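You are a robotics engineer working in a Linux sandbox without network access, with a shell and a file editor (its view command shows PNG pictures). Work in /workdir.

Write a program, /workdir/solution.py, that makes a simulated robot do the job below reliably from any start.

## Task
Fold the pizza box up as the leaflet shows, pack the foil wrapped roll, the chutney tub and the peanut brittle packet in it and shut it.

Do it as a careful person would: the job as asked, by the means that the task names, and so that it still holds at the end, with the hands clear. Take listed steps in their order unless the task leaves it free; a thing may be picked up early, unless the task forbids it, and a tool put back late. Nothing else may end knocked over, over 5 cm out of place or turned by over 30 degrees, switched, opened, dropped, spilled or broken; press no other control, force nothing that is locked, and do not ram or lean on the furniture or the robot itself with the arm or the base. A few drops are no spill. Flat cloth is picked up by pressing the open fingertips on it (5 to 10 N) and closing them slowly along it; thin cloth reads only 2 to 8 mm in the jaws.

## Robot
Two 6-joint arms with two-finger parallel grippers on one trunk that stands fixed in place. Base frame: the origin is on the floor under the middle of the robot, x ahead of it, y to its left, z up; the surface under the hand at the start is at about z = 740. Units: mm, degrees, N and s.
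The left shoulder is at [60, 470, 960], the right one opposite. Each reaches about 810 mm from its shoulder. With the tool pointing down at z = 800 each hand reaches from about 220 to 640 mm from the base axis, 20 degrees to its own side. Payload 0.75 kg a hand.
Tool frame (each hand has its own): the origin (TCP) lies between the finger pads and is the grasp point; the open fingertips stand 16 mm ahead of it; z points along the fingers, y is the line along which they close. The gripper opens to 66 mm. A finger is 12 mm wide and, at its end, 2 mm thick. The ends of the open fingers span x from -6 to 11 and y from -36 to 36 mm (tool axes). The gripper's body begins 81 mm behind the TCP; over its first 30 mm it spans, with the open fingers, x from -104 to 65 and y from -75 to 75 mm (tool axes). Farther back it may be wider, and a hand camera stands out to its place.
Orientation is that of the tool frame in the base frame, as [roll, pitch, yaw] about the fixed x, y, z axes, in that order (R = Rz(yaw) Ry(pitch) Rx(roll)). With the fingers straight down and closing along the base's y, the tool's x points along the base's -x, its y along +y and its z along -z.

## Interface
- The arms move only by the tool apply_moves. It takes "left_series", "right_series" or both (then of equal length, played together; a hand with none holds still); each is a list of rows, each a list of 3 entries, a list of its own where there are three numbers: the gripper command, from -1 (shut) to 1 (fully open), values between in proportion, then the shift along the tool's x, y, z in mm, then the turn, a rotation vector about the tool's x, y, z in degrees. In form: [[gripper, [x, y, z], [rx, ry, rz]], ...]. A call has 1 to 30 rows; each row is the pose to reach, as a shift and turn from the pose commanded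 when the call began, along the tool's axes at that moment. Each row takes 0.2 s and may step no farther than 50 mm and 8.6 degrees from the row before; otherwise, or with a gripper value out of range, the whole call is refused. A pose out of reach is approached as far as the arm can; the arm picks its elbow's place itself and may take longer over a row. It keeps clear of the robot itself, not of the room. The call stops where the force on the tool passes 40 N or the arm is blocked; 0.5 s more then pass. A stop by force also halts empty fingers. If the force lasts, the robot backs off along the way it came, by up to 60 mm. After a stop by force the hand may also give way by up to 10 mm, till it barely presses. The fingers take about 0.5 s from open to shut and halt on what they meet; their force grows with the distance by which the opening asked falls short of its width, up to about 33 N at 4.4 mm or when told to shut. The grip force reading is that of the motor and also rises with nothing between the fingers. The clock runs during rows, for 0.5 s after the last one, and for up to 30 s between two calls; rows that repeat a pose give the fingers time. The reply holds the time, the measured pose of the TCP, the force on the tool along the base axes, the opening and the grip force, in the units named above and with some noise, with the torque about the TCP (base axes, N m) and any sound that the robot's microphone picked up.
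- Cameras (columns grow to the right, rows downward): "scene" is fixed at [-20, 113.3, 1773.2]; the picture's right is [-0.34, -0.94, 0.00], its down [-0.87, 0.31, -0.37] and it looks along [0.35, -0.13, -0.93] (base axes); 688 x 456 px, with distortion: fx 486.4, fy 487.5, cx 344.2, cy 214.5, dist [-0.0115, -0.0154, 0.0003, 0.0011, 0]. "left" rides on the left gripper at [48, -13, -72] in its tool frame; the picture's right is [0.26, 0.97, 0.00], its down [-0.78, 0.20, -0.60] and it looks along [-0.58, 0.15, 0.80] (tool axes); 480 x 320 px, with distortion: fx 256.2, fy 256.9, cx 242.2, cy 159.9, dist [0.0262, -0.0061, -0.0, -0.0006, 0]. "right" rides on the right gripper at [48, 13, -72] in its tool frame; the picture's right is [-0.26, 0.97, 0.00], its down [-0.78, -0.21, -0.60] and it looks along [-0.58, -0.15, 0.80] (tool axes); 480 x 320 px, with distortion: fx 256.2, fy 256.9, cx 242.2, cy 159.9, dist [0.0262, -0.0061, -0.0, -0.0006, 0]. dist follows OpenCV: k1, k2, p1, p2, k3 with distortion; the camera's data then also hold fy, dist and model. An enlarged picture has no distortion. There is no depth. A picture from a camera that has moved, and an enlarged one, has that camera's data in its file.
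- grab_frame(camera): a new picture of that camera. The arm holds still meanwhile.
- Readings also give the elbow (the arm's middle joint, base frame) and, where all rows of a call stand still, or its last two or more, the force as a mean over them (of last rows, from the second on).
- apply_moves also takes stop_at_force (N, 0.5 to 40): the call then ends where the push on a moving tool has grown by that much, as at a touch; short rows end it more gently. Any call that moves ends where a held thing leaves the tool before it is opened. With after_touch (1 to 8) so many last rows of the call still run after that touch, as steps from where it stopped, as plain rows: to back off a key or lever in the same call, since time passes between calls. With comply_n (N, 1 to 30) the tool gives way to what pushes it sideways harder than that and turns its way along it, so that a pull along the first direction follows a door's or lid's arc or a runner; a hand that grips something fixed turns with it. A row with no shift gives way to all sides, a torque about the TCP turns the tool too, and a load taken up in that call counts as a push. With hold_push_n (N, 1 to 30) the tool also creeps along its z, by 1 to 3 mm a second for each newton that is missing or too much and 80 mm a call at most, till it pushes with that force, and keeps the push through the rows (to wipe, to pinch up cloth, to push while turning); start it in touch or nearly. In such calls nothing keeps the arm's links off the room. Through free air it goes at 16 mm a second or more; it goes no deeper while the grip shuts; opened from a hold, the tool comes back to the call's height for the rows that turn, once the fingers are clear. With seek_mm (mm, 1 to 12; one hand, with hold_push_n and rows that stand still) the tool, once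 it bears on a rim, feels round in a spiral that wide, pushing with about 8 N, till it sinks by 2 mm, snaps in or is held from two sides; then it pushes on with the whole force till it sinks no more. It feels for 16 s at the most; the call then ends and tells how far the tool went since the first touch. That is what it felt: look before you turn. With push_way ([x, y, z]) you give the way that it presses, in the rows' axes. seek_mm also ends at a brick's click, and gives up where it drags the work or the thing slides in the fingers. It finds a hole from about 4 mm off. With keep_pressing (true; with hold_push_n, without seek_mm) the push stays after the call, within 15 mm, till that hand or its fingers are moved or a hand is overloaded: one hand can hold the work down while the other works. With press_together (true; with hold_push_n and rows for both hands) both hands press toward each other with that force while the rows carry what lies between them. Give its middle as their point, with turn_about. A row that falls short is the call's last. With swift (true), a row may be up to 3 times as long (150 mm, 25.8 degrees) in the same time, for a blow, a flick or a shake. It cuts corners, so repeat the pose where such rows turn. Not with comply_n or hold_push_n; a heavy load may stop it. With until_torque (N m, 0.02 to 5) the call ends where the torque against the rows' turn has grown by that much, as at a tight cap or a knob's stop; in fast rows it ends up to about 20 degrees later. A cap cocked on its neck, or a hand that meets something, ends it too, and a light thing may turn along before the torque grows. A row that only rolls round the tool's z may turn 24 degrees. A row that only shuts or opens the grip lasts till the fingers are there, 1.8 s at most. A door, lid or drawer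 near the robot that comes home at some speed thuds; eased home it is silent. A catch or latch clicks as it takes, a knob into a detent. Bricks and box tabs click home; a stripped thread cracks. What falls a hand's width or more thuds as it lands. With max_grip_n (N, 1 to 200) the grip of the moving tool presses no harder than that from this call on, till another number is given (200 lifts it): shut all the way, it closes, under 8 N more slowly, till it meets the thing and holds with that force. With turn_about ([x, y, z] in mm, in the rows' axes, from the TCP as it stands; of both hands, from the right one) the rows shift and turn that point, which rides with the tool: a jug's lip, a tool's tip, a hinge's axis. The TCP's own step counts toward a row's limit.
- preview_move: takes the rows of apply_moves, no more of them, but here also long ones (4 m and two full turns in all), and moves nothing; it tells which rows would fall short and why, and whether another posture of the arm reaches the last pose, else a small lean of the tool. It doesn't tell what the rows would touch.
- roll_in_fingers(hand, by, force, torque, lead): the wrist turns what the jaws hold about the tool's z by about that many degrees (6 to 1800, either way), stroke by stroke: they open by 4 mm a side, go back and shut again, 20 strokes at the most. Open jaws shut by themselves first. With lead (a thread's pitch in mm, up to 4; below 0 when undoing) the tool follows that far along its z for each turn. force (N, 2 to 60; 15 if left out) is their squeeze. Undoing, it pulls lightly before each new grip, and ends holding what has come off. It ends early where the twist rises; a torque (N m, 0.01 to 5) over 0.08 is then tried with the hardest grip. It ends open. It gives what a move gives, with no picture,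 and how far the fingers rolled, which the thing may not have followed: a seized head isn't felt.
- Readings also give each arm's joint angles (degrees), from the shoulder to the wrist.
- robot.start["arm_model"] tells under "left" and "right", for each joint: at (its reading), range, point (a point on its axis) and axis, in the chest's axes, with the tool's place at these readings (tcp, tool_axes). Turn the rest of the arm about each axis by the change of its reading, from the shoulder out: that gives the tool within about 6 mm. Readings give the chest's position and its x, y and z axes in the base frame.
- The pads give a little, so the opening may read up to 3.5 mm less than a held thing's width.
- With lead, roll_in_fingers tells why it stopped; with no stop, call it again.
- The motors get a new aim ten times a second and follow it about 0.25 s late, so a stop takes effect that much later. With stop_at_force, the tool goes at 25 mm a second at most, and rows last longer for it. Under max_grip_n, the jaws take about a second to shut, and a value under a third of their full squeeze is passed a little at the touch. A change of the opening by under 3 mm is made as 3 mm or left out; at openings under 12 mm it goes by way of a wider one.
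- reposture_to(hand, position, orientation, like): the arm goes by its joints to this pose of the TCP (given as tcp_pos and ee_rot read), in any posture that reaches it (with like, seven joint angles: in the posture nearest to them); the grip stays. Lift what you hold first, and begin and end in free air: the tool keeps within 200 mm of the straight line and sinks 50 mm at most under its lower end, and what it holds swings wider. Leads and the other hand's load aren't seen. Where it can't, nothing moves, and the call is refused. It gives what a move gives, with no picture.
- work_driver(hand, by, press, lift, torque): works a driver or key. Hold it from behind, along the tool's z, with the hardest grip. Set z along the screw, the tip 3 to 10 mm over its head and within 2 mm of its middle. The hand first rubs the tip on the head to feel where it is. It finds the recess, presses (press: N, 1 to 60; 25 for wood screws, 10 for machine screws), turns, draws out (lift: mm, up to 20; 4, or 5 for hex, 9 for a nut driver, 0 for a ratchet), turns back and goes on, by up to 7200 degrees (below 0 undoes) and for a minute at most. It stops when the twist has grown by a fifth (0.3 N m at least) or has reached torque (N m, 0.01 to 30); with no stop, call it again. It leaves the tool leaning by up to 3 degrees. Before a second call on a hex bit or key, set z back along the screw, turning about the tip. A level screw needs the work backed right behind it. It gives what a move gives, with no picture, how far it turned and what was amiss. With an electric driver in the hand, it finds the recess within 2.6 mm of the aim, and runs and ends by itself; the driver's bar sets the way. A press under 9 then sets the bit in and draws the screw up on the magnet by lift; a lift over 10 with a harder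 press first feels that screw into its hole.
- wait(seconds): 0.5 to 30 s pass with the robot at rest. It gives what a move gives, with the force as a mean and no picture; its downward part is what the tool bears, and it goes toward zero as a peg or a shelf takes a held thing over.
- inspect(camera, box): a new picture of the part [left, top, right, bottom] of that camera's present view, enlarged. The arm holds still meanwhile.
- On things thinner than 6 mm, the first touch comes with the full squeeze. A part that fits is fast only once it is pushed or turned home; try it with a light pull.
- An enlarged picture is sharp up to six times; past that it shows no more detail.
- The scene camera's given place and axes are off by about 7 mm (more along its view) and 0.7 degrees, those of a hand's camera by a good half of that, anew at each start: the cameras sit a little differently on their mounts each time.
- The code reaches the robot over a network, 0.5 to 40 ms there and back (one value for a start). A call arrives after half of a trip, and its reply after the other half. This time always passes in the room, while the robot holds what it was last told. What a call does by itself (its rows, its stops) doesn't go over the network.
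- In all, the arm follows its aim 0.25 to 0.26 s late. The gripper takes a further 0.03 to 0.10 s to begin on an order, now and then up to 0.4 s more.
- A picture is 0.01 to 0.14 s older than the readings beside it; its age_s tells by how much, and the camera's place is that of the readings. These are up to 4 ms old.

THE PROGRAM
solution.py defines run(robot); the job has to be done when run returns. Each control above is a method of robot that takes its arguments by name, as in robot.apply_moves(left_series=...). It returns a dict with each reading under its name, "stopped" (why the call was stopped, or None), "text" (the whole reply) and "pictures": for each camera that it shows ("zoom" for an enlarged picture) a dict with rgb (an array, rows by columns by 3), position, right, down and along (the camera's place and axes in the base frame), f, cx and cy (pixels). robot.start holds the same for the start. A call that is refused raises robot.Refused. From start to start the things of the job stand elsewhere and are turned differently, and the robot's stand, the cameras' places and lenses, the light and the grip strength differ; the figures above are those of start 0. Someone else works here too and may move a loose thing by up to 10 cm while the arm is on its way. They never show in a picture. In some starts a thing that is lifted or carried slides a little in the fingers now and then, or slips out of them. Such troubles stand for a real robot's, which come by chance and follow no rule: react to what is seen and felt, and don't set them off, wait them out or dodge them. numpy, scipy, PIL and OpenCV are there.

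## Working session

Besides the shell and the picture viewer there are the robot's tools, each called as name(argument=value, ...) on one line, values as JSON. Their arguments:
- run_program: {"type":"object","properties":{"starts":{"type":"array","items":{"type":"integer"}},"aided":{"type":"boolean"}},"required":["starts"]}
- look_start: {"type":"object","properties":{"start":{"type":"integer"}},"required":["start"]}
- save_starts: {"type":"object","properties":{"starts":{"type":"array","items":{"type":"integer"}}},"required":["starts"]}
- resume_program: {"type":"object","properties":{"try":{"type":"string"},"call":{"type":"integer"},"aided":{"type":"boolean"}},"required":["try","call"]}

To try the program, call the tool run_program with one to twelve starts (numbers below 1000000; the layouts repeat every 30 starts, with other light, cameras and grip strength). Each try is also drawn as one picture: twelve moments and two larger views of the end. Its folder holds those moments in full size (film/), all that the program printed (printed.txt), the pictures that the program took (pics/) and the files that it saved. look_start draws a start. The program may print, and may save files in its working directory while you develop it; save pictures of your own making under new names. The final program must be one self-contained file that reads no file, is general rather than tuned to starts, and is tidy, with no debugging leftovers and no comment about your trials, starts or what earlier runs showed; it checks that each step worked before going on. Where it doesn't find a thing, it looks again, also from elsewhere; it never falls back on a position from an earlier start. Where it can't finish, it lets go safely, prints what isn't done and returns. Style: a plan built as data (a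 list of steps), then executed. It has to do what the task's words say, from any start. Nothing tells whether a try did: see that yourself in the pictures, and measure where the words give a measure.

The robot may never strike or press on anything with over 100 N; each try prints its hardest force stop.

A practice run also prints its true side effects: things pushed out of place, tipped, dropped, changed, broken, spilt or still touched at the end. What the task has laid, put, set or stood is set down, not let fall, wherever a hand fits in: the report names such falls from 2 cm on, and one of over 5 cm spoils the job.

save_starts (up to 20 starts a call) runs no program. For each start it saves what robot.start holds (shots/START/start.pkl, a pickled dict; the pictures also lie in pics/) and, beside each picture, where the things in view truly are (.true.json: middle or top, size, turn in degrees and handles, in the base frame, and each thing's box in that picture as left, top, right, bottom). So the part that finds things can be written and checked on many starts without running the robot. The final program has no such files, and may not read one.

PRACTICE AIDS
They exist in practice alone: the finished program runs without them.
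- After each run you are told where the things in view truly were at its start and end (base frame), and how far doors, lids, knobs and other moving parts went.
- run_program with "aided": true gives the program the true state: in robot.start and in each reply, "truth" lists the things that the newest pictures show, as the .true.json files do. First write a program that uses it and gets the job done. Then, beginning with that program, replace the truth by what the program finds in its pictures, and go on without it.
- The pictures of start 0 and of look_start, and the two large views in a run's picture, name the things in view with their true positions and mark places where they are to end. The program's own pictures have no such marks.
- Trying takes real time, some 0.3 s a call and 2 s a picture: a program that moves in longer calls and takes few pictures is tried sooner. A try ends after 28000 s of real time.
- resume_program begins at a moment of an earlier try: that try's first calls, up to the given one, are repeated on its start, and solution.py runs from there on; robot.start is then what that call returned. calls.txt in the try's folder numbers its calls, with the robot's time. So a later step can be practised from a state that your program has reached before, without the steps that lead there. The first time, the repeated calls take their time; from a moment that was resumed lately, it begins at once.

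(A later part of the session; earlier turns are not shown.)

run_program(starts=[174,175,176,177,178,179,180,181,182,183,184,185])

```text
start 174: the program ran to its end; ended at 1914 s after 886 calls; force stops 0; side effects: none; picture: runs/129_start174/film.png
truly, at the start (base frame, mm): pizza box middle [281.0, -78.0, 741.0], turned 151.0 degrees; foil wrapped roll middle [471.0, 251.0, 752.0], turned -129.0 degrees; pizza box inside top [280.0, -80.0, 743.0], turned 151.0 degrees; chutney tub middle [356.0, 195.0, 752.0], turned 119.0 degrees; peanut brittle packet middle [355.0, 297.0, 749.0], turned -48.0 degrees; pizza box left side middle [375.0, -130.0, 741.0], turned to -0.0 degrees (shut 90.0, open 0.0); pizza box left front ear middle [428.0, -31.0, 741.0], turned to -0.0 degrees (shut 90.0, open 0.0); pizza box front wall middle [334.0, 20.0, 741.0], turned to -0.0 degrees (shut 90.0, open 0.0); pizza box wall top middle [348.0, 45.0, 741.0], turned to -0.0 degrees (shut 90.0, open 0.0); pizza box left back ear middle [321.0, -228.0, 741.0], turned to 0.0 degrees (shut 90.0, open 0.0); pizza box back wall middle [227.0, -177.0, 741.0], turned to -0.0 degrees (shut 90.0, open 0.0); pizza box inner wall middle [362.0, 70.0, 741.0], turned to -0.0 degrees (shut 90.0, open 0.0); pizza box right side middle [187.0, -27.0, 741.0], turned to -0.0 degrees (shut 90.0, open 0.0); pizza box right front ear middle [241.0, 72.0, 741.0], turned to -0.0 degrees (shut 90.0, open 0.0); pizza box left lid wing middle [259.0, -320.0, 741.0], turned to 0.0 degrees (shut 90.0, open 0.0); pizza box lid middle [175.0, -271.0, 741.0], turned to -0.0 degrees (shut 90.0, open 0.0)
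truly, at the end (base frame, mm): pizza box middle [368.0, 48.0, 741.0], turned -180.0 degrees; pizza box wall top middle [368.0, 132.0, 792.0], turned to 92.2 degrees (shut 90.0, open 0.0); pizza box right front ear middle [315.0, 132.0, 767.0], turned to 89.6 degrees (shut 90.0, open 0.0); pizza box front wall middle [368.0, 135.0, 767.0], turned to 89.5 degrees (shut 90.0, open 0.0)
truly, parts that move: pizza box left side turns from 90 (shut) to 0 (open) degrees: -0 at the start, -0 to 140.5 on the way, 89.4 at the end; pizza box left front ear turns from 90 (shut) to 0 (open) degrees: -0 at the start, -12.2 to 145 on the way, 89.6 at the end; pizza box front wall turns from 90 (shut) to 0 (open) degrees: -0 at the start, -0.2 to 90.6 on the way, 89.5 at the end; pizza box wall top turns from 90 (shut) to 0 (open) degrees: -0 at the start, -0.5 to 94 on the way, 92.2 at the end; pizza box left back ear turns from 90 (shut) to 0 (open) degrees: 0 at the start, -12.2 to 144.2 on the way, 89.6 at the end; pizza box back wall turns from 90 (shut) to 0 (open) degrees: -0 at the start, -1.2 to 90.5 on the way, 87.5 at the end; pizza box inner wall turns from 90 (shut) to 0 (open) degrees: -0 at the start, -0 to 141.2 on the way, 88.3 at the end; pizza box right side turns from 90 (shut) to 0 (open) degrees: -0 at the start, -0 to 143.6 on the way, 89.4 at the end
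The box is folded, packed and shut.

start 175: the program ran to its end; ended at 1801 s after 830 calls; force stops 0; side effects: none; picture: runs/129_start175/film.png
truly, at the start (base frame, mm): pizza box middle [417.0, -176.0, 741.0], turned 159.0 degrees; foil wrapped roll middle [504.0, 83.0, 752.0], turned 129.0 degrees; pizza box inside top [417.0, -177.0, 743.0], turned 159.0 degrees; chutney tub middle [408.0, 104.0, 752.0], turned -179.0 degrees; peanut brittle packet middle [314.0, 142.0, 749.0], turned 40.0 degrees; pizza box right side middle [317.0, -138.0, 741.0], turned to -0.0 degrees (shut 90.0, open 0.0); pizza box front wall middle [457.0, -71.0, 741.0], turned to -0.0 degrees (shut 90.0, open 0.0); pizza box right front ear middle [357.0, -33.0, 741.0], turned to -0.0 degrees (shut 90.0, open 0.0); pizza box wall top middle [467.0, -44.0, 741.0], turned to -0.0 degrees (shut 90.0, open 0.0); pizza box back wall middle [378.0, -281.0, 741.0], turned to -0.0 degrees (shut 90.0, open 0.0); pizza box left side middle [517.0, -214.0, 741.0], turned to -0.0 degrees (shut 90.0, open 0.0); pizza box right back ear middle [278.0, -243.0, 741.0], turned to 0.0 degrees (shut 90.0, open 0.0); pizza box inner wall middle [477.0, -17.0, 741.0], turned to -0.0 degrees (shut 90.0, open 0.0); pizza box left front ear middle [557.0, -108.0, 741.0], turned to -0.0 degrees (shut 90.0, open 0.0); pizza box left back ear middle [478.0, -318.0, 741.0], turned to 0.0 degrees (shut 90.0, open 0.0); pizza box lid middle [340.0, -381.0, 741.0], turned to 0.0 degrees (shut 90.0, open 0.0)
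truly, at the end (base frame, mm): pizza box middle [372.0, 42.0, 741.0], turned -180.0 degrees; pizza box wall top middle [371.0, 126.0, 793.0], turned to 90.2 degrees (shut 90.0, open 0.0); pizza box right front ear middle [319.0, 126.0, 767.0], turned to 89.6 degrees (shut 90.0, open 0.0); pizza box front wall middle [371.0, 129.0, 767.0], turned to 89.5 degrees (shut 90.0, open 0.0)
truly, parts that move: pizza box right side turns from 90 (shut) to 0 (open) degrees: -0 at the start, -0 to 139.8 on the way, 89.3 at the end; pizza box front wall turns from 90 (shut) to 0 (open) degrees: -0 at the start, -0.2 to 90.7 on the way, 89.5 at the end; pizza box right front ear turns from 90 (shut) to 0 (open) degrees: -0 at the start, -10.8 to 143.7 on the way, 89.6 at the end; pizza box wall top turns from 90 (shut) to 0 (open) degrees: -0 at the start, -0.9 to 91 on the way, 90.2 at the end; pizza box back wall turns from 90 (shut) to 0 (open) degrees: -0 at the start, -1.3 to 90.5 on the way, 87.5 at the end; pizza box left side turns from 90 (shut) to 0 (open) degrees: -0 at the start, -0 to 140.4 on the way, 89.3 at the end; pizza box right back ear turns from 90 (shut) to 0 (open) degrees: 0 at the start, -10.7 to 145.9 on the way, 89.4 at the end; pizza box inner wall turns from 90 (shut) to 0 (open) degrees: -0 at the start, -0 to 138.9 on the way, 90.3 at the end
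The box is folded, packed and shut.

start 176: the program ran to its end; ended at 1968 s after 911 calls; force stops 0; side effects: none; picture: runs/129_start176/film.png
truly, at the start (base frame, mm): pizza box middle [329.0, -214.0, 741.0], turned -160.0 degrees; foil wrapped roll middle [396.0, 201.0, 752.0], turned -18.0 degrees; pizza box inside top [329.0, -215.0, 743.0], turned -160.0 degrees; chutney tub middle [408.0, 110.0, 752.0], turned 10.0 degrees; peanut brittle packet middle [278.0, 49.0, 749.0], turned -115.0 degrees; pizza box left side middle [429.0, -177.0, 741.0], turned to -0.0 degrees (shut 90.0, open 0.0); pizza box left front ear middle [390.0, -71.0, 741.0], turned to -0.0 degrees (shut 90.0, open 0.0); pizza box front wall middle [290.0, -109.0, 741.0], turned to -0.0 degrees (shut 90.0, open 0.0); pizza box wall top middle [280.0, -81.0, 741.0], turned to -0.0 degrees (shut 90.0, open 0.0); pizza box left back ear middle [468.0, -281.0, 741.0], turned to 0.0 degrees (shut 90.0, open 0.0); pizza box back wall middle [368.0, -319.0, 741.0], turned to -0.0 degrees (shut 90.0, open 0.0); pizza box inner wall middle [270.0, -55.0, 741.0], turned to -0.0 degrees (shut 90.0, open 0.0); pizza box right side middle [228.0, -251.0, 741.0], turned to -0.0 degrees (shut 90.0, open 0.0); pizza box right front ear middle [189.0, -146.0, 741.0], turned to -0.0 degrees (shut 90.0, open 0.0); leaflet middle [658.0, -225.0, 873.0], turned -95.0 degrees; pizza box right back ear middle [267.0, -356.0, 741.0], turned to 0.0 degrees (shut 90.0, open 0.0)
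truly, at the end (base frame, mm): pizza box wall top middle [370.0, 128.0, 792.0], turned to 93.8 degrees (shut 90.0, open 0.0); pizza box front wall middle [370.0, 131.0, 767.0], turned to 89.5 degrees (shut 90.0, open 0.0)
truly, parts that move: pizza box left side turns from 90 (shut) to 0 (open) degrees: -0 at the start, -0 to 140.8 on the way, 89.7 at the end; pizza box left front ear turns from 90 (shut) to 0 (open) degrees: -0 at the start, -12.7 to 144.5 on the way, 89.6 at the end; pizza box front wall turns from 90 (shut) to 0 (open) degrees: -0 at the start, -0.2 to 90.6 on the way, 89.5 at the end; pizza box wall top turns from 90 (shut) to 0 (open) degrees: -0 at the start, -0.3 to 93.9 on the way, 93.8 at the end; pizza box left back ear turns from 90 (shut) to 0 (open) degrees: 0 at the start, -12.7 to 144.7 on the way, 89.5 at the end; pizza box back wall turns from 90 (shut) to 0 (open) degrees: -0 at the start, -1.2 to 90.5 on the way, 88.2 at the end; pizza box inner wall turns from 90 (shut) to 0 (open) degrees: -0 at the start, -0 to 141.4 on the way, 86.6 at the end; pizza box right side turns from 90 (shut) to 0 (open) degrees: -0 at the start, -0 to 139.9 on the way, 89.7 at the end
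The box is folded, packed and shut.

start 177: the program ran to its end; ended at 1810 s after 825 calls; force stops 0; side effects: none; picture: runs/129_start177/film.png
truly, at the start (base frame, mm): pizza box middle [355.0, -112.0, 741.0], turned 155.0 degrees; foil wrapped roll middle [389.0, 127.0, 752.0], turned 9.0 degrees; pizza box inside top [354.0, -113.0, 743.0], turned 155.0 degrees; chutney tub middle [283.0, 153.0, 752.0], turned -80.0 degrees; peanut brittle packet middle [356.0, 308.0, 749.0], turned -29.0 degrees; pizza box right side middle [257.0, -67.0, 741.0], turned to -0.0 degrees (shut 90.0, open 0.0); pizza box front wall middle [402.0, -10.0, 741.0], turned to -0.0 degrees (shut 90.0, open 0.0); pizza box back wall middle [308.0, -214.0, 741.0], turned to -0.0 degrees (shut 90.0, open 0.0); pizza box left side middle [452.0, -156.0, 741.0], turned to -0.0 degrees (shut 90.0, open 0.0); pizza box right front ear middle [304.0, 35.0, 741.0], turned to -0.0 degrees (shut 90.0, open 0.0); pizza box wall top middle [414.0, 17.0, 741.0], turned to -0.0 degrees (shut 90.0, open 0.0); pizza box right back ear middle [211.0, -169.0, 741.0], turned to 0.0 degrees (shut 90.0, open 0.0); pizza box inner wall middle [425.0, 43.0, 741.0], turned to -0.0 degrees (shut 90.0, open 0.0); pizza box left front ear middle [499.0, -54.0, 741.0], turned to -0.0 degrees (shut 90.0, open 0.0); pizza box left back ear middle [406.0, -258.0, 741.0], turned to 0.0 degrees (shut 90.0, open 0.0); pizza box lid middle [264.0, -311.0, 741.0], turned to 0.0 degrees (shut 90.0, open 0.0)
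truly, at the end (base frame, mm): pizza box middle [368.0, 45.0, 741.0], turned -180.0 degrees; pizza box wall top middle [368.0, 128.0, 793.0], turned to 89.9 degrees (shut 90.0, open 0.0); pizza box right front ear middle [315.0, 128.0, 767.0], turned to 89.6 degrees (shut 90.0, open 0.0); pizza box front wall middle [368.0, 131.0, 767.0], turned to 89.5 degrees (shut 90.0, open 0.0); pizza box inner wall middle [368.0, 125.0, 767.0], turned to 90.5 degrees (shut 90.0, open 0.0)
truly, parts that move: pizza box right side turns from 90 (shut) to 0 (open) degrees: -0 at the start, -0 to 138.8 on the way, 89.3 at the end; pizza box front wall turns from 90 (shut) to 0 (open) degrees: -0 at the start, -0.2 to 90.6 on the way, 89.5 at the end; pizza box back wall turns from 90 (shut) to 0 (open) degrees: -0 at the start, -1.1 to 90.5 on the way, 89.2 at the end; pizza box left side turns from 90 (shut) to 0 (open) degrees: -0 at the start, -0 to 142.2 on the way, 89.3 at the end; pizza box right front ear turns from 90 (shut) to 0 (open) degrees: -0 at the start, -8.8 to 143.4 on the way, 89.6 at the end; pizza box wall top turns from 90 (shut) to 0 (open) degrees: -0 at the start, -0.4 to 94 on the way, 89.9 at the end; pizza box right back ear turns from 90 (shut) to 0 (open) degrees: 0 at the start, -8.7 to 145.3 on the way, 89.5 at the end; pizza box inner wall turns from 90 (shut) to 0 (open) degrees: -0 at the start, -0 to 139.7 on the way, 90.5 at the end
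The box is folded, packed and shut.

start 178: the program ran to its end; ended at 1779 s after 830 calls; force stops 0; side effects: none; picture: runs/129_start178/film.png
truly, at the start (base frame, mm): pizza box middle [367.0, -97.0, 741.0], turned -177.0 degrees; foil wrapped roll middle [512.0, 101.0, 752.0], turned -179.0 degrees; pizza box inside top [367.0, -98.0, 743.0], turned -177.0 degrees; chutney tub middle [312.0, 159.0, 752.0], turned 116.0 degrees; peanut brittle packet middle [435.0, 197.0, 749.0], turned -161.0 degrees; pizza box right side middle [260.0, -103.0, 741.0], turned to -0.0 degrees (shut 90.0, open 0.0); pizza box back wall middle [374.0, -209.0, 741.0], turned to -0.0 degrees (shut 90.0, open 0.0); pizza box right back ear middle [267.0, -214.0, 741.0], turned to 0.0 degrees (shut 90.0, open 0.0); pizza box front wall middle [361.0, 15.0, 741.0], turned to -0.0 degrees (shut 90.0, open 0.0); pizza box left side middle [474.0, -91.0, 741.0], turned to -0.0 degrees (shut 90.0, open 0.0); pizza box right front ear middle [254.0, 9.0, 741.0], turned to -0.0 degrees (shut 90.0, open 0.0); pizza box wall top middle [359.0, 44.0, 741.0], turned to -0.0 degrees (shut 90.0, open 0.0); pizza box left back ear middle [480.0, -202.0, 741.0], turned to 0.0 degrees (shut 90.0, open 0.0); pizza box inner wall middle [357.0, 73.0, 741.0], turned to -0.0 degrees (shut 90.0, open 0.0); pizza box left front ear middle [467.0, 22.0, 741.0], turned to -0.0 degrees (shut 90.0, open 0.0); pizza box lid middle [380.0, -316.0, 741.0], turned to 0.0 degrees (shut 90.0, open 0.0)
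truly, at the end (base frame, mm): pizza box middle [373.0, 44.0, 741.0], turned 179.0 degrees; pizza box wall top middle [375.0, 128.0, 792.0], turned to 94.1 degrees (shut 90.0, open 0.0); pizza box right front ear middle [322.0, 129.0, 767.0], turned to 89.6 degrees (shut 90.0, open 0.0); pizza box front wall middle [375.0, 131.0, 767.0], turned to 89.5 degrees (shut 90.0, open 0.0)
truly, parts that move: pizza box right side turns from 90 (shut) to 0 (open) degrees: -0 at the start, -0 to 142.7 on the way, 89.7 at the end; pizza box back wall turns from 90 (shut) to 0 (open) degrees: -0 at the start, -1.1 to 90.5 on the way, 87.5 at the end; pizza box right back ear turns from 90 (shut) to 0 (open) degrees: 0 at the start, -17.9 to 146.5 on the way, 89.5 at the end; pizza box front wall turns from 90 (shut) to 0 (open) degrees: -0 at the start, -0.2 to 90.6 on the way, 89.5 at the end; pizza box left side turns from 90 (shut) to 0 (open) degrees: -0 at the start, -0 to 140.3 on the way, 89.7 at the end; pizza box right front ear turns from 90 (shut) to 0 (open) degrees: -0 at the start, -17.9 to 143 on the way, 89.6 at the end; pizza box wall top turns from 90 (shut) to 0 (open) degrees: -0 at the start, -0.4 to 94.1 on the way, 94.1 at the end; pizza box left back ear turns from 90 (shut) to 0 (open) degrees: 0 at the start, -11.8 to 146.2 on the way, 89.5 at the end
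The box is folded, packed and shut.

start 179: the program ran to its end; ended at 1779 s after 781 calls; force stops 0; side effects: none; picture: runs/129_start179/film.png
truly, at the start (base frame, mm): pizza box middle [294.0, -30.0, 741.0], turned -149.0 degrees; foil wrapped roll middle [474.0, 162.0, 752.0], turned -54.0 degrees; pizza box inside top [295.0, -31.0, 743.0], turned -149.0 degrees; chutney tub middle [312.0, 227.0, 752.0], turned 164.0 degrees; peanut brittle packet middle [353.0, 382.0, 749.0], turned -144.0 degrees; pizza box back wall middle [351.0, -127.0, 741.0], turned to -0.0 degrees (shut 90.0, open 0.0); pizza box left side middle [386.0, 25.0, 741.0], turned to -0.0 degrees (shut 90.0, open 0.0); pizza box left back ear middle [443.0, -72.0, 741.0], turned to 0.0 degrees (shut 90.0, open 0.0); pizza box right side middle [201.0, -84.0, 741.0], turned to -0.0 degrees (shut 90.0, open 0.0); pizza box right back ear middle [259.0, -181.0, 741.0], turned to 0.0 degrees (shut 90.0, open 0.0); pizza box front wall middle [237.0, 67.0, 741.0], turned to -0.0 degrees (shut 90.0, open 0.0); pizza box left front ear middle [329.0, 121.0, 741.0], turned to -0.0 degrees (shut 90.0, open 0.0); pizza box lid middle [405.0, -219.0, 741.0], turned to 0.0 degrees (shut 90.0, open 0.0); pizza box wall top middle [222.0, 92.0, 741.0], turned to -0.0 degrees (shut 90.0, open 0.0); pizza box left lid wing middle [490.0, -172.0, 741.0], turned to 0.0 degrees (shut 90.0, open 0.0); pizza box inner wall middle [207.0, 116.0, 741.0], turned to -0.0 degrees (shut 90.0, open 0.0)
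truly, at the end (base frame, mm): pizza box middle [362.0, 43.0, 741.0], turned 179.0 degrees; pizza box wall top middle [363.0, 127.0, 792.0], turned to 92.6 degrees (shut 90.0, open 0.0); pizza box front wall middle [363.0, 130.0, 767.0], turned to 89.5 degrees (shut 90.0, open 0.0)
truly, parts that move: pizza box back wall turns from 90 (shut) to 0 (open) degrees: -0 at the start, -1.1 to 90.5 on the way, 87.5 at the end; pizza box left side turns from 90 (shut) to 0 (open) degrees: -0 at the start, -0 to 139.4 on the way, 89.6 at the end; pizza box left back ear turns from 90 (shut) to 0 (open) degrees: 0 at the start, -9.9 to 143.3 on the way, 89.4 at the end; pizza box right side turns from 90 (shut) to 0 (open) degrees: -0 at the start, -0 to 141.4 on the way, 89.6 at the end; pizza box right back ear turns from 90 (shut) to 0 (open) degrees: 0 at the start, -14.1 to 147.4 on the way, 89.5 at the end; pizza box front wall turns from 90 (shut) to 0 (open) degrees: -0 at the start, -0.2 to 90.7 on the way, 89.5 at the end; pizza box left front ear turns from 90 (shut) to 0 (open) degrees: -0 at the start, -10 to 144.7 on the way, 89.6 at the end; pizza box lid turns from 90 (shut) to 0 (open) degrees: 0 at the start, -0.3 to 93 on the way, 93 at the end
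The box is folded, packed and shut.

start 180: the program ran to its end; ended at 1713 s after 773 calls; force stops 0; side effects: none; picture: runs/129_start180/film.png
truly, at the start (base frame, mm): pizza box middle [356.0, -111.0, 741.0], turned -177.0 degrees; foil wrapped roll middle [491.0, 125.0, 752.0], turned 137.0 degrees; pizza box inside top [356.0, -113.0, 743.0], turned -177.0 degrees; chutney tub middle [352.0, 148.0, 752.0], turned 148.0 degrees; peanut brittle packet middle [301.0, 288.0, 749.0], turned 51.0 degrees; pizza box right side middle [249.0, -117.0, 741.0], turned to -0.0 degrees (shut 90.0, open 0.0); pizza box front wall middle [350.0, 1.0, 741.0], turned to -0.0 degrees (shut 90.0, open 0.0); pizza box back wall middle [362.0, -223.0, 741.0], turned to -0.0 degrees (shut 90.0, open 0.0); pizza box left side middle [463.0, -105.0, 741.0], turned to -0.0 degrees (shut 90.0, open 0.0); pizza box wall top middle [349.0, 30.0, 741.0], turned to -0.0 degrees (shut 90.0, open 0.0); pizza box right front ear middle [243.0, -4.0, 741.0], turned to -0.0 degrees (shut 90.0, open 0.0); pizza box right back ear middle [255.0, -228.0, 741.0], turned to 0.0 degrees (shut 90.0, open 0.0); pizza box left front ear middle [457.0, 7.0, 741.0], turned to -0.0 degrees (shut 90.0, open 0.0); pizza box left back ear middle [469.0, -217.0, 741.0], turned to 0.0 degrees (shut 90.0, open 0.0); pizza box inner wall middle [347.0, 58.0, 741.0], turned to -0.0 degrees (shut 90.0, open 0.0); pizza box lid middle [367.0, -330.0, 741.0], turned to 0.0 degrees (shut 90.0, open 0.0)
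truly, at the end (base frame, mm): pizza box middle [380.0, 46.0, 741.0], turned -179.0 degrees; pizza box wall top middle [379.0, 129.0, 793.0], turned to 89.9 degrees (shut 90.0, open 0.0); pizza box right front ear middle [327.0, 129.0, 767.0], turned to 89.6 degrees (shut 90.0, open 0.0); pizza box front wall middle [379.0, 133.0, 767.0], turned to 89.5 degrees (shut 90.0, open 0.0)
truly, parts that move: pizza box right side turns from 90 (shut) to 0 (open) degrees: -0 at the start, -0 to 143 on the way, 89.3 at the end; pizza box front wall turns from 90 (shut) to 0 (open) degrees: -0 at the start, -0.2 to 90.6 on the way, 89.5 at the end; pizza box back wall turns from 90 (shut) to 0 (open) degrees: -0 at the start, -1.1 to 90.5 on the way, 89 at the end; pizza box left side turns from 90 (shut) to 0 (open) degrees: -0 at the start, -0 to 142.7 on the way, 89.3 at the end; pizza box wall top turns from 90 (shut) to 0 (open) degrees: -0 at the start, -0.5 to 93.9 on the way, 89.9 at the end; pizza box right front ear turns from 90 (shut) to 0 (open) degrees: -0 at the start, -18.8 to 143.3 on the way, 89.6 at the end; pizza box right back ear turns from 90 (shut) to 0 (open) degrees: 0 at the start, -18.7 to 145.6 on the way, 89.5 at the end; pizza box left front ear turns from 90 (shut) to 0 (open) degrees: -0 at the start, -17.7 to 143 on the way, 89.6 at the end
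The box is folded, packed and shut.

start 181: the program ran to its end; ended at 1735 s after 799 calls; force stops 0; side effects: none; picture: runs/129_start181/film.png
truly, at the start (base frame, mm): pizza box middle [364.0, -181.0, 741.0], turned 177.0 degrees; foil wrapped roll middle [472.0, 162.0, 752.0], turned -88.0 degrees; pizza box inside top [364.0, -183.0, 743.0], turned 177.0 degrees; chutney tub middle [500.0, 32.0, 752.0], turned -2.0 degrees; peanut brittle packet middle [233.0, 72.0, 749.0], turned -178.0 degrees; pizza box left side middle [471.0, -187.0, 741.0], turned to -0.0 degrees (shut 90.0, open 0.0); pizza box back wall middle [358.0, -294.0, 741.0], turned to -0.0 degrees (shut 90.0, open 0.0); pizza box left back ear middle [465.0, -298.0, 741.0], turned to 0.0 degrees (shut 90.0, open 0.0); pizza box front wall middle [369.0, -69.0, 741.0], turned to -0.0 degrees (shut 90.0, open 0.0); pizza box right side middle [257.0, -176.0, 741.0], turned to -0.0 degrees (shut 90.0, open 0.0); pizza box left front ear middle [476.0, -74.0, 741.0], turned to -0.0 degrees (shut 90.0, open 0.0); pizza box right back ear middle [252.0, -288.0, 741.0], turned to 0.0 degrees (shut 90.0, open 0.0); pizza box wall top middle [371.0, -40.0, 741.0], turned to -0.0 degrees (shut 90.0, open 0.0); leaflet middle [632.0, -323.0, 873.0], turned -87.0 degrees; pizza box lid middle [353.0, -400.0, 741.0], turned to 0.0 degrees (shut 90.0, open 0.0); pizza box inner wall middle [372.0, -12.0, 741.0], turned to -0.0 degrees (shut 90.0, open 0.0)
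truly, at the end (base frame, mm): pizza box middle [373.0, 41.0, 741.0], turned 179.0 degrees; pizza box wall top middle [375.0, 125.0, 792.0], turned to 93.3 degrees (shut 90.0, open 0.0); pizza box right front ear middle [323.0, 126.0, 767.0], turned to 89.6 degrees (shut 90.0, open 0.0); pizza box front wall middle [375.0, 128.0, 767.0], turned to 89.5 degrees (shut 90.0, open 0.0)
truly, parts that move: pizza box left side turns from 90 (shut) to 0 (open) degrees: -0 at the start, -0 to 138.4 on the way, 89.6 at the end; pizza box back wall turns from 90 (shut) to 0 (open) degrees: -0 at the start, -1.1 to 90.5 on the way, 87.6 at the end; pizza box left back ear turns from 90 (shut) to 0 (open) degrees: 0 at the start, -7.9 to 143.8 on the way, 89.7 at the end; pizza box front wall turns from 90 (shut) to 0 (open) degrees: -0 at the start, -0.2 to 90.6 on the way, 89.5 at the end; pizza box right side turns from 90 (shut) to 0 (open) degrees: -0 at the start, -0 to 142.2 on the way, 89.6 at the end; pizza box left front ear turns from 90 (shut) to 0 (open) degrees: -0 at the start, -7.9 to 143.8 on the way, 89.6 at the end; pizza box right back ear turns from 90 (shut) to 0 (open) degrees: 0 at the start, -16.5 to 144.3 on the way, 89.8 at the end; pizza box wall top turns from 90 (shut) to 0 (open) degrees: -0 at the start, -0.8 to 93.3 on the way, 93.3 at the end
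The box is folded, packed and shut.

start 182: the program ran to its end; ended at 1922 s after 888 calls; force stops 4, the hardest at 40 N; side effects: none; picture: runs/129_start182/film.png
truly, at the start (base frame, mm): pizza box middle [301.0, -276.0, 741.0], turned 173.0 degrees; foil wrapped roll middle [419.0, 8.0, 752.0], turned -118.0 degrees; pizza box inside top [301.0, -278.0, 743.0], turned 173.0 degrees; chutney tub middle [257.0, 2.0, 752.0], turned -86.0 degrees; peanut brittle packet middle [300.0, 86.0, 749.0], turned 60.0 degrees; pizza box left back ear middle [395.0, -400.0, 741.0], turned to 0.0 degrees (shut 90.0, open 0.0); pizza box left side middle [408.0, -289.0, 741.0], turned to -0.0 degrees (shut 90.0, open 0.0); pizza box back wall middle [288.0, -388.0, 741.0], turned to -0.0 degrees (shut 90.0, open 0.0); pizza box left lid wing middle [372.0, -509.0, 741.0], turned to 0.0 degrees (shut 90.0, open 0.0); pizza box lid middle [276.0, -494.0, 741.0], turned to 0.0 degrees (shut 90.0, open 0.0); pizza box inner wall middle [321.0, -108.0, 741.0], turned to -0.0 degrees (shut 90.0, open 0.0); pizza box wall top middle [317.0, -136.0, 741.0], turned to -0.0 degrees (shut 90.0, open 0.0); pizza box right back ear middle [182.0, -375.0, 741.0], turned to 0.0 degrees (shut 90.0, open 0.0); pizza box left front ear middle [420.0, -177.0, 741.0], turned to -0.0 degrees (shut 90.0, open 0.0); leaflet middle [686.0, -363.0, 873.0], turned -97.0 degrees; pizza box front wall middle [314.0, -165.0, 741.0], turned to -0.0 degrees (shut 90.0, open 0.0)
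truly, at the end (base frame, mm): pizza box middle [388.0, 61.0, 741.0], turned -180.0 degrees; foil wrapped roll middle [389.0, 24.0, 755.0], turned -179.0 degrees; pizza box inside top [388.0, 60.0, 743.0], turned -180.0 degrees; chutney tub middle [426.0, 81.0, 755.0], turned -84.0 degrees; peanut brittle packet middle [353.0, 81.0, 752.0], turned 91.0 degrees; pizza box wall top middle [388.0, 145.0, 793.0], turned to 85.3 degrees (shut 90.0, open 0.0); pizza box right front ear middle [335.0, 145.0, 767.0], turned to 89.6 degrees (shut 90.0, open 0.0); pizza box front wall middle [388.0, 148.0, 767.0], turned to 89.4 degrees (shut 90.0, open 0.0); pizza box inner wall middle [388.0, 141.0, 768.0], turned to 93.9 degrees (shut 90.0, open 0.0)
truly, parts that move: pizza box left back ear turns from 90 (shut) to 0 (open) degrees: 0 at the start, -11.1 to 145.9 on the way, 85.6 at the end; pizza box left side turns from 90 (shut) to 0 (open) degrees: -0 at the start, -0 to 140 on the way, 89 at the end; pizza box back wall turns from 90 (shut) to 0 (open) degrees: -0 at the start, -1.1 to 90.6 on the way, 43.9 at the end; pizza box left lid wing turns from 90 (shut) to 0 (open) degrees: 0 at the start, 0 to 140.1 on the way, 77.4 at the end; pizza box lid turns from 90 (shut) to 0 (open) degrees: 0 at the start, -1.3 to 40.9 on the way, 27.7 at the end; pizza box inner wall turns from 90 (shut) to 0 (open) degrees: -0 at the start, -0 to 140.4 on the way, 93.9 at the end; pizza box wall top turns from 90 (shut) to 0 (open) degrees: -0 at the start, -0.6 to 91.2 on the way, 85.3 at the end; pizza box right back ear turns from 90 (shut) to 0 (open) degrees: 0 at the start, -5.2 to 147.3 on the way, 85.9 at the end
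Could not shut the lid: stopped in row 30 (right hand): the force on the tool passed its limit at 40 N (the readings are from after the stop).
Not done: shut the lid; press the shut box's tabs home

start 183: the program ran to its end; ended at 1913 s after 846 calls; force stops 0; side effects: none; picture: runs/129_start183/film.png
truly, at the start (base frame, mm): pizza box middle [326.0, -250.0, 741.0], turned -177.0 degrees; foil wrapped roll middle [435.0, -7.0, 752.0], turned 173.0 degrees; pizza box inside top [326.0, -251.0, 743.0], turned -177.0 degrees; chutney tub middle [355.0, 228.0, 752.0], turned 129.0 degrees; peanut brittle packet middle [533.0, 137.0, 749.0], turned 122.0 degrees; pizza box left side middle [433.0, -244.0, 741.0], turned to -0.0 degrees (shut 90.0, open 0.0); pizza box front wall middle [321.0, -138.0, 741.0], turned to -0.0 degrees (shut 90.0, open 0.0); pizza box left front ear middle [427.0, -132.0, 741.0], turned to -0.0 degrees (shut 90.0, open 0.0); pizza box back wall middle [332.0, -362.0, 741.0], turned to -0.0 degrees (shut 90.0, open 0.0); pizza box wall top middle [319.0, -109.0, 741.0], turned to -0.0 degrees (shut 90.0, open 0.0); pizza box right side middle [219.0, -255.0, 741.0], turned to -0.0 degrees (shut 90.0, open 0.0); pizza box left back ear middle [439.0, -356.0, 741.0], turned to 0.0 degrees (shut 90.0, open 0.0); pizza box inner wall middle [318.0, -80.0, 741.0], turned to -0.0 degrees (shut 90.0, open 0.0); pizza box right front ear middle [214.0, -143.0, 741.0], turned to -0.0 degrees (shut 90.0, open 0.0); pizza box right back ear middle [225.0, -367.0, 741.0], turned to 0.0 degrees (shut 90.0, open 0.0); pizza box lid middle [337.0, -469.0, 741.0], turned to 0.0 degrees (shut 90.0, open 0.0)
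truly, at the end (base frame, mm): pizza box middle [379.0, 48.0, 741.0], turned -178.0 degrees; pizza box wall top middle [377.0, 131.0, 792.0], turned to 93.9 degrees (shut 90.0, open 0.0); drip dish middle [293.0, 872.0, 746.0], turned -90.0 degrees; pizza box front wall middle [377.0, 135.0, 767.0], turned to 89.5 degrees (shut 90.0, open 0.0)
truly, parts that move: pizza box left side turns from 90 (shut) to 0 (open) degrees: -0 at the start, -0 to 139.2 on the way, 89.7 at the end; pizza box front wall turns from 90 (shut) to 0 (open) degrees: -0 at the start, -0.2 to 90.6 on the way, 89.5 at the end; pizza box left front ear turns from 90 (shut) to 0 (open) degrees: -0 at the start, -9.5 to 143.7 on the way, 89.6 at the end; pizza box back wall turns from 90 (shut) to 0 (open) degrees: -0 at the start, -1.2 to 90.5 on the way, 87.5 at the end; pizza box wall top turns from 90 (shut) to 0 (open) degrees: -0 at the start, -0.4 to 93.9 on the way, 93.9 at the end; pizza box right side turns from 90 (shut) to 0 (open) degrees: -0 at the start, -0 to 141.5 on the way, 89.7 at the end; pizza box left back ear turns from 90 (shut) to 0 (open) degrees: 0 at the start, -9.5 to 145.8 on the way, 89.7 at the end; pizza box inner wall turns from 90 (shut) to 0 (open) degrees: -0 at the start, -0 to 140.6 on the way, 86.6 at the end
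The box is folded, packed and shut.

start 184: the program ran to its end; ended at 1848 s after 846 calls; force stops 0; side effects: none; picture: runs/129_start184/film.png
truly, at the start (base frame, mm): pizza box middle [395.0, -26.0, 741.0], turned -158.0 degrees; foil wrapped roll middle [476.0, 176.0, 752.0], turned 156.0 degrees; pizza box inside top [396.0, -27.0, 743.0], turned -158.0 degrees; chutney tub middle [561.0, 263.0, 752.0], turned -104.0 degrees; peanut brittle packet middle [408.0, 331.0, 749.0], turned -124.0 degrees; pizza box front wall middle [354.0, 78.0, 741.0], turned to -0.0 degrees (shut 90.0, open 0.0); pizza box right side middle [296.0, -65.0, 741.0], turned to -0.0 degrees (shut 90.0, open 0.0); pizza box right front ear middle [254.0, 39.0, 741.0], turned to -0.0 degrees (shut 90.0, open 0.0); pizza box wall top middle [343.0, 105.0, 741.0], turned to -0.0 degrees (shut 90.0, open 0.0); pizza box inner wall middle [332.0, 132.0, 741.0], turned to -0.0 degrees (shut 90.0, open 0.0); pizza box left side middle [495.0, 14.0, 741.0], turned to -0.0 degrees (shut 90.0, open 0.0); pizza box left front ear middle [453.0, 118.0, 741.0], turned to -0.0 degrees (shut 90.0, open 0.0); pizza box back wall middle [437.0, -130.0, 741.0], turned to -0.0 degrees (shut 90.0, open 0.0); pizza box right back ear middle [337.0, -169.0, 741.0], turned to 0.0 degrees (shut 90.0, open 0.0); pizza box left back ear middle [536.0, -90.0, 741.0], turned to 0.0 degrees (shut 90.0, open 0.0); pizza box lid middle [476.0, -230.0, 741.0], turned to 0.0 degrees (shut 90.0, open 0.0)
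truly, at the end (base frame, mm): pizza box middle [370.0, 43.0, 741.0], turned 179.0 degrees; pizza box wall top middle [371.0, 127.0, 792.0], turned to 93.8 degrees (shut 90.0, open 0.0); pizza box right front ear middle [319.0, 128.0, 767.0], turned to 89.6 degrees (shut 90.0, open 0.0); pizza box front wall middle [371.0, 130.0, 767.0], turned to 89.5 degrees (shut 90.0, open 0.0)
truly, parts that move: pizza box front wall turns from 90 (shut) to 0 (open) degrees: -0 at the start, -0.2 to 90.6 on the way, 89.5 at the end; pizza box right side turns from 90 (shut) to 0 (open) degrees: -0 at the start, -0 to 142.1 on the way, 89.7 at the end; pizza box right front ear turns from 90 (shut) to 0 (open) degrees: -0 at the start, -16.3 to 143.3 on the way, 89.6 at the end; pizza box wall top turns from 90 (shut) to 0 (open) degrees: -0 at the start, -0.4 to 93.8 on the way, 93.8 at the end; pizza box inner wall turns from 90 (shut) to 0 (open) degrees: -0 at the start, -0 to 140.5 on the way, 86.7 at the end; pizza box left side turns from 90 (shut) to 0 (open) degrees: -0 at the start, -0 to 141.7 on the way, 89.7 at the end; pizza box left front ear turns from 90 (shut) to 0 (open) degrees: -0 at the start, -14.6 to 144.1 on the way, 89.6 at the end; pizza box back wall turns from 90 (shut) to 0 (open) degrees: -0 at the start, -1.1 to 90.5 on the way, 89 at the end
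The box is folded, packed and shut.

start 185: the program ran to its end; ended at 1804 s after 833 calls; force stops 0; side effects: none; picture: runs/129_start185/film.png
truly, at the start (base frame, mm): pizza box middle [360.0, -133.0, 741.0], turned -157.0 degrees; foil wrapped roll middle [238.0, 164.0, 752.0], turned 86.0 degrees; pizza box inside top [361.0, -135.0, 743.0], turned -157.0 degrees; chutney tub middle [522.0, 68.0, 752.0], turned 86.0 degrees; peanut brittle packet middle [430.0, 229.0, 749.0], turned -8.0 degrees; pizza box back wall middle [405.0, -237.0, 741.0], turned to -0.0 degrees (shut 90.0, open 0.0); pizza box left side middle [459.0, -91.0, 741.0], turned to -0.0 degrees (shut 90.0, open 0.0); pizza box right side middle [262.0, -176.0, 741.0], turned to -0.0 degrees (shut 90.0, open 0.0); pizza box left back ear middle [503.0, -194.0, 741.0], turned to 0.0 degrees (shut 90.0, open 0.0); pizza box right back ear middle [306.0, -278.0, 741.0], turned to 0.0 degrees (shut 90.0, open 0.0); pizza box front wall middle [316.0, -30.0, 741.0], turned to -0.0 degrees (shut 90.0, open 0.0); pizza box lid middle [447.0, -335.0, 741.0], turned to 0.0 degrees (shut 90.0, open 0.0); pizza box wall top middle [305.0, -4.0, 741.0], turned to -0.0 degrees (shut 90.0, open 0.0); pizza box left front ear middle [414.0, 12.0, 741.0], turned to -0.0 degrees (shut 90.0, open 0.0); pizza box right front ear middle [218.0, -72.0, 741.0], turned to -0.0 degrees (shut 90.0, open 0.0); pizza box left lid wing middle [537.0, -300.0, 741.0], turned to 0.0 degrees (shut 90.0, open 0.0)
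truly, at the end (base frame, mm): pizza box middle [369.0, 46.0, 741.0], turned 180.0 degrees; pizza box wall top middle [369.0, 130.0, 792.0], turned to 91.0 degrees (shut 90.0, open 0.0); pizza box right front ear middle [316.0, 130.0, 767.0], turned to 89.6 degrees (shut 90.0, open 0.0); pizza box front wall middle [369.0, 133.0, 767.0], turned to 89.5 degrees (shut 90.0, open 0.0)
truly, parts that move: pizza box back wall turns from 90 (shut) to 0 (open) degrees: -0 at the start, -1.4 to 90.5 on the way, 87.5 at the end; pizza box left side turns from 90 (shut) to 0 (open) degrees: -0 at the start, -0 to 141.2 on the way, 89.4 at the end; pizza box right side turns from 90 (shut) to 0 (open) degrees: -0 at the start, -0 to 141.2 on the way, 89.4 at the end; pizza box left back ear turns from 90 (shut) to 0 (open) degrees: 0 at the start, -13.7 to 147.3 on the way, 89.5 at the end; pizza box right back ear turns from 90 (shut) to 0 (open) degrees: 0 at the start, -13.6 to 146 on the way, 89.5 at the end; pizza box front wall turns from 90 (shut) to 0 (open) degrees: -0 at the start, -0.2 to 90.6 on the way, 89.5 at the end; pizza box lid turns from 90 (shut) to 0 (open) degrees: 0 at the start, -1.4 to 92.8 on the way, 92.8 at the end; pizza box wall top turns from 90 (shut) to 0 (open) degrees: -0 at the start, -0.5 to 91.1 on the way, 91 at the end
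The box is folded, packed and shut.
```

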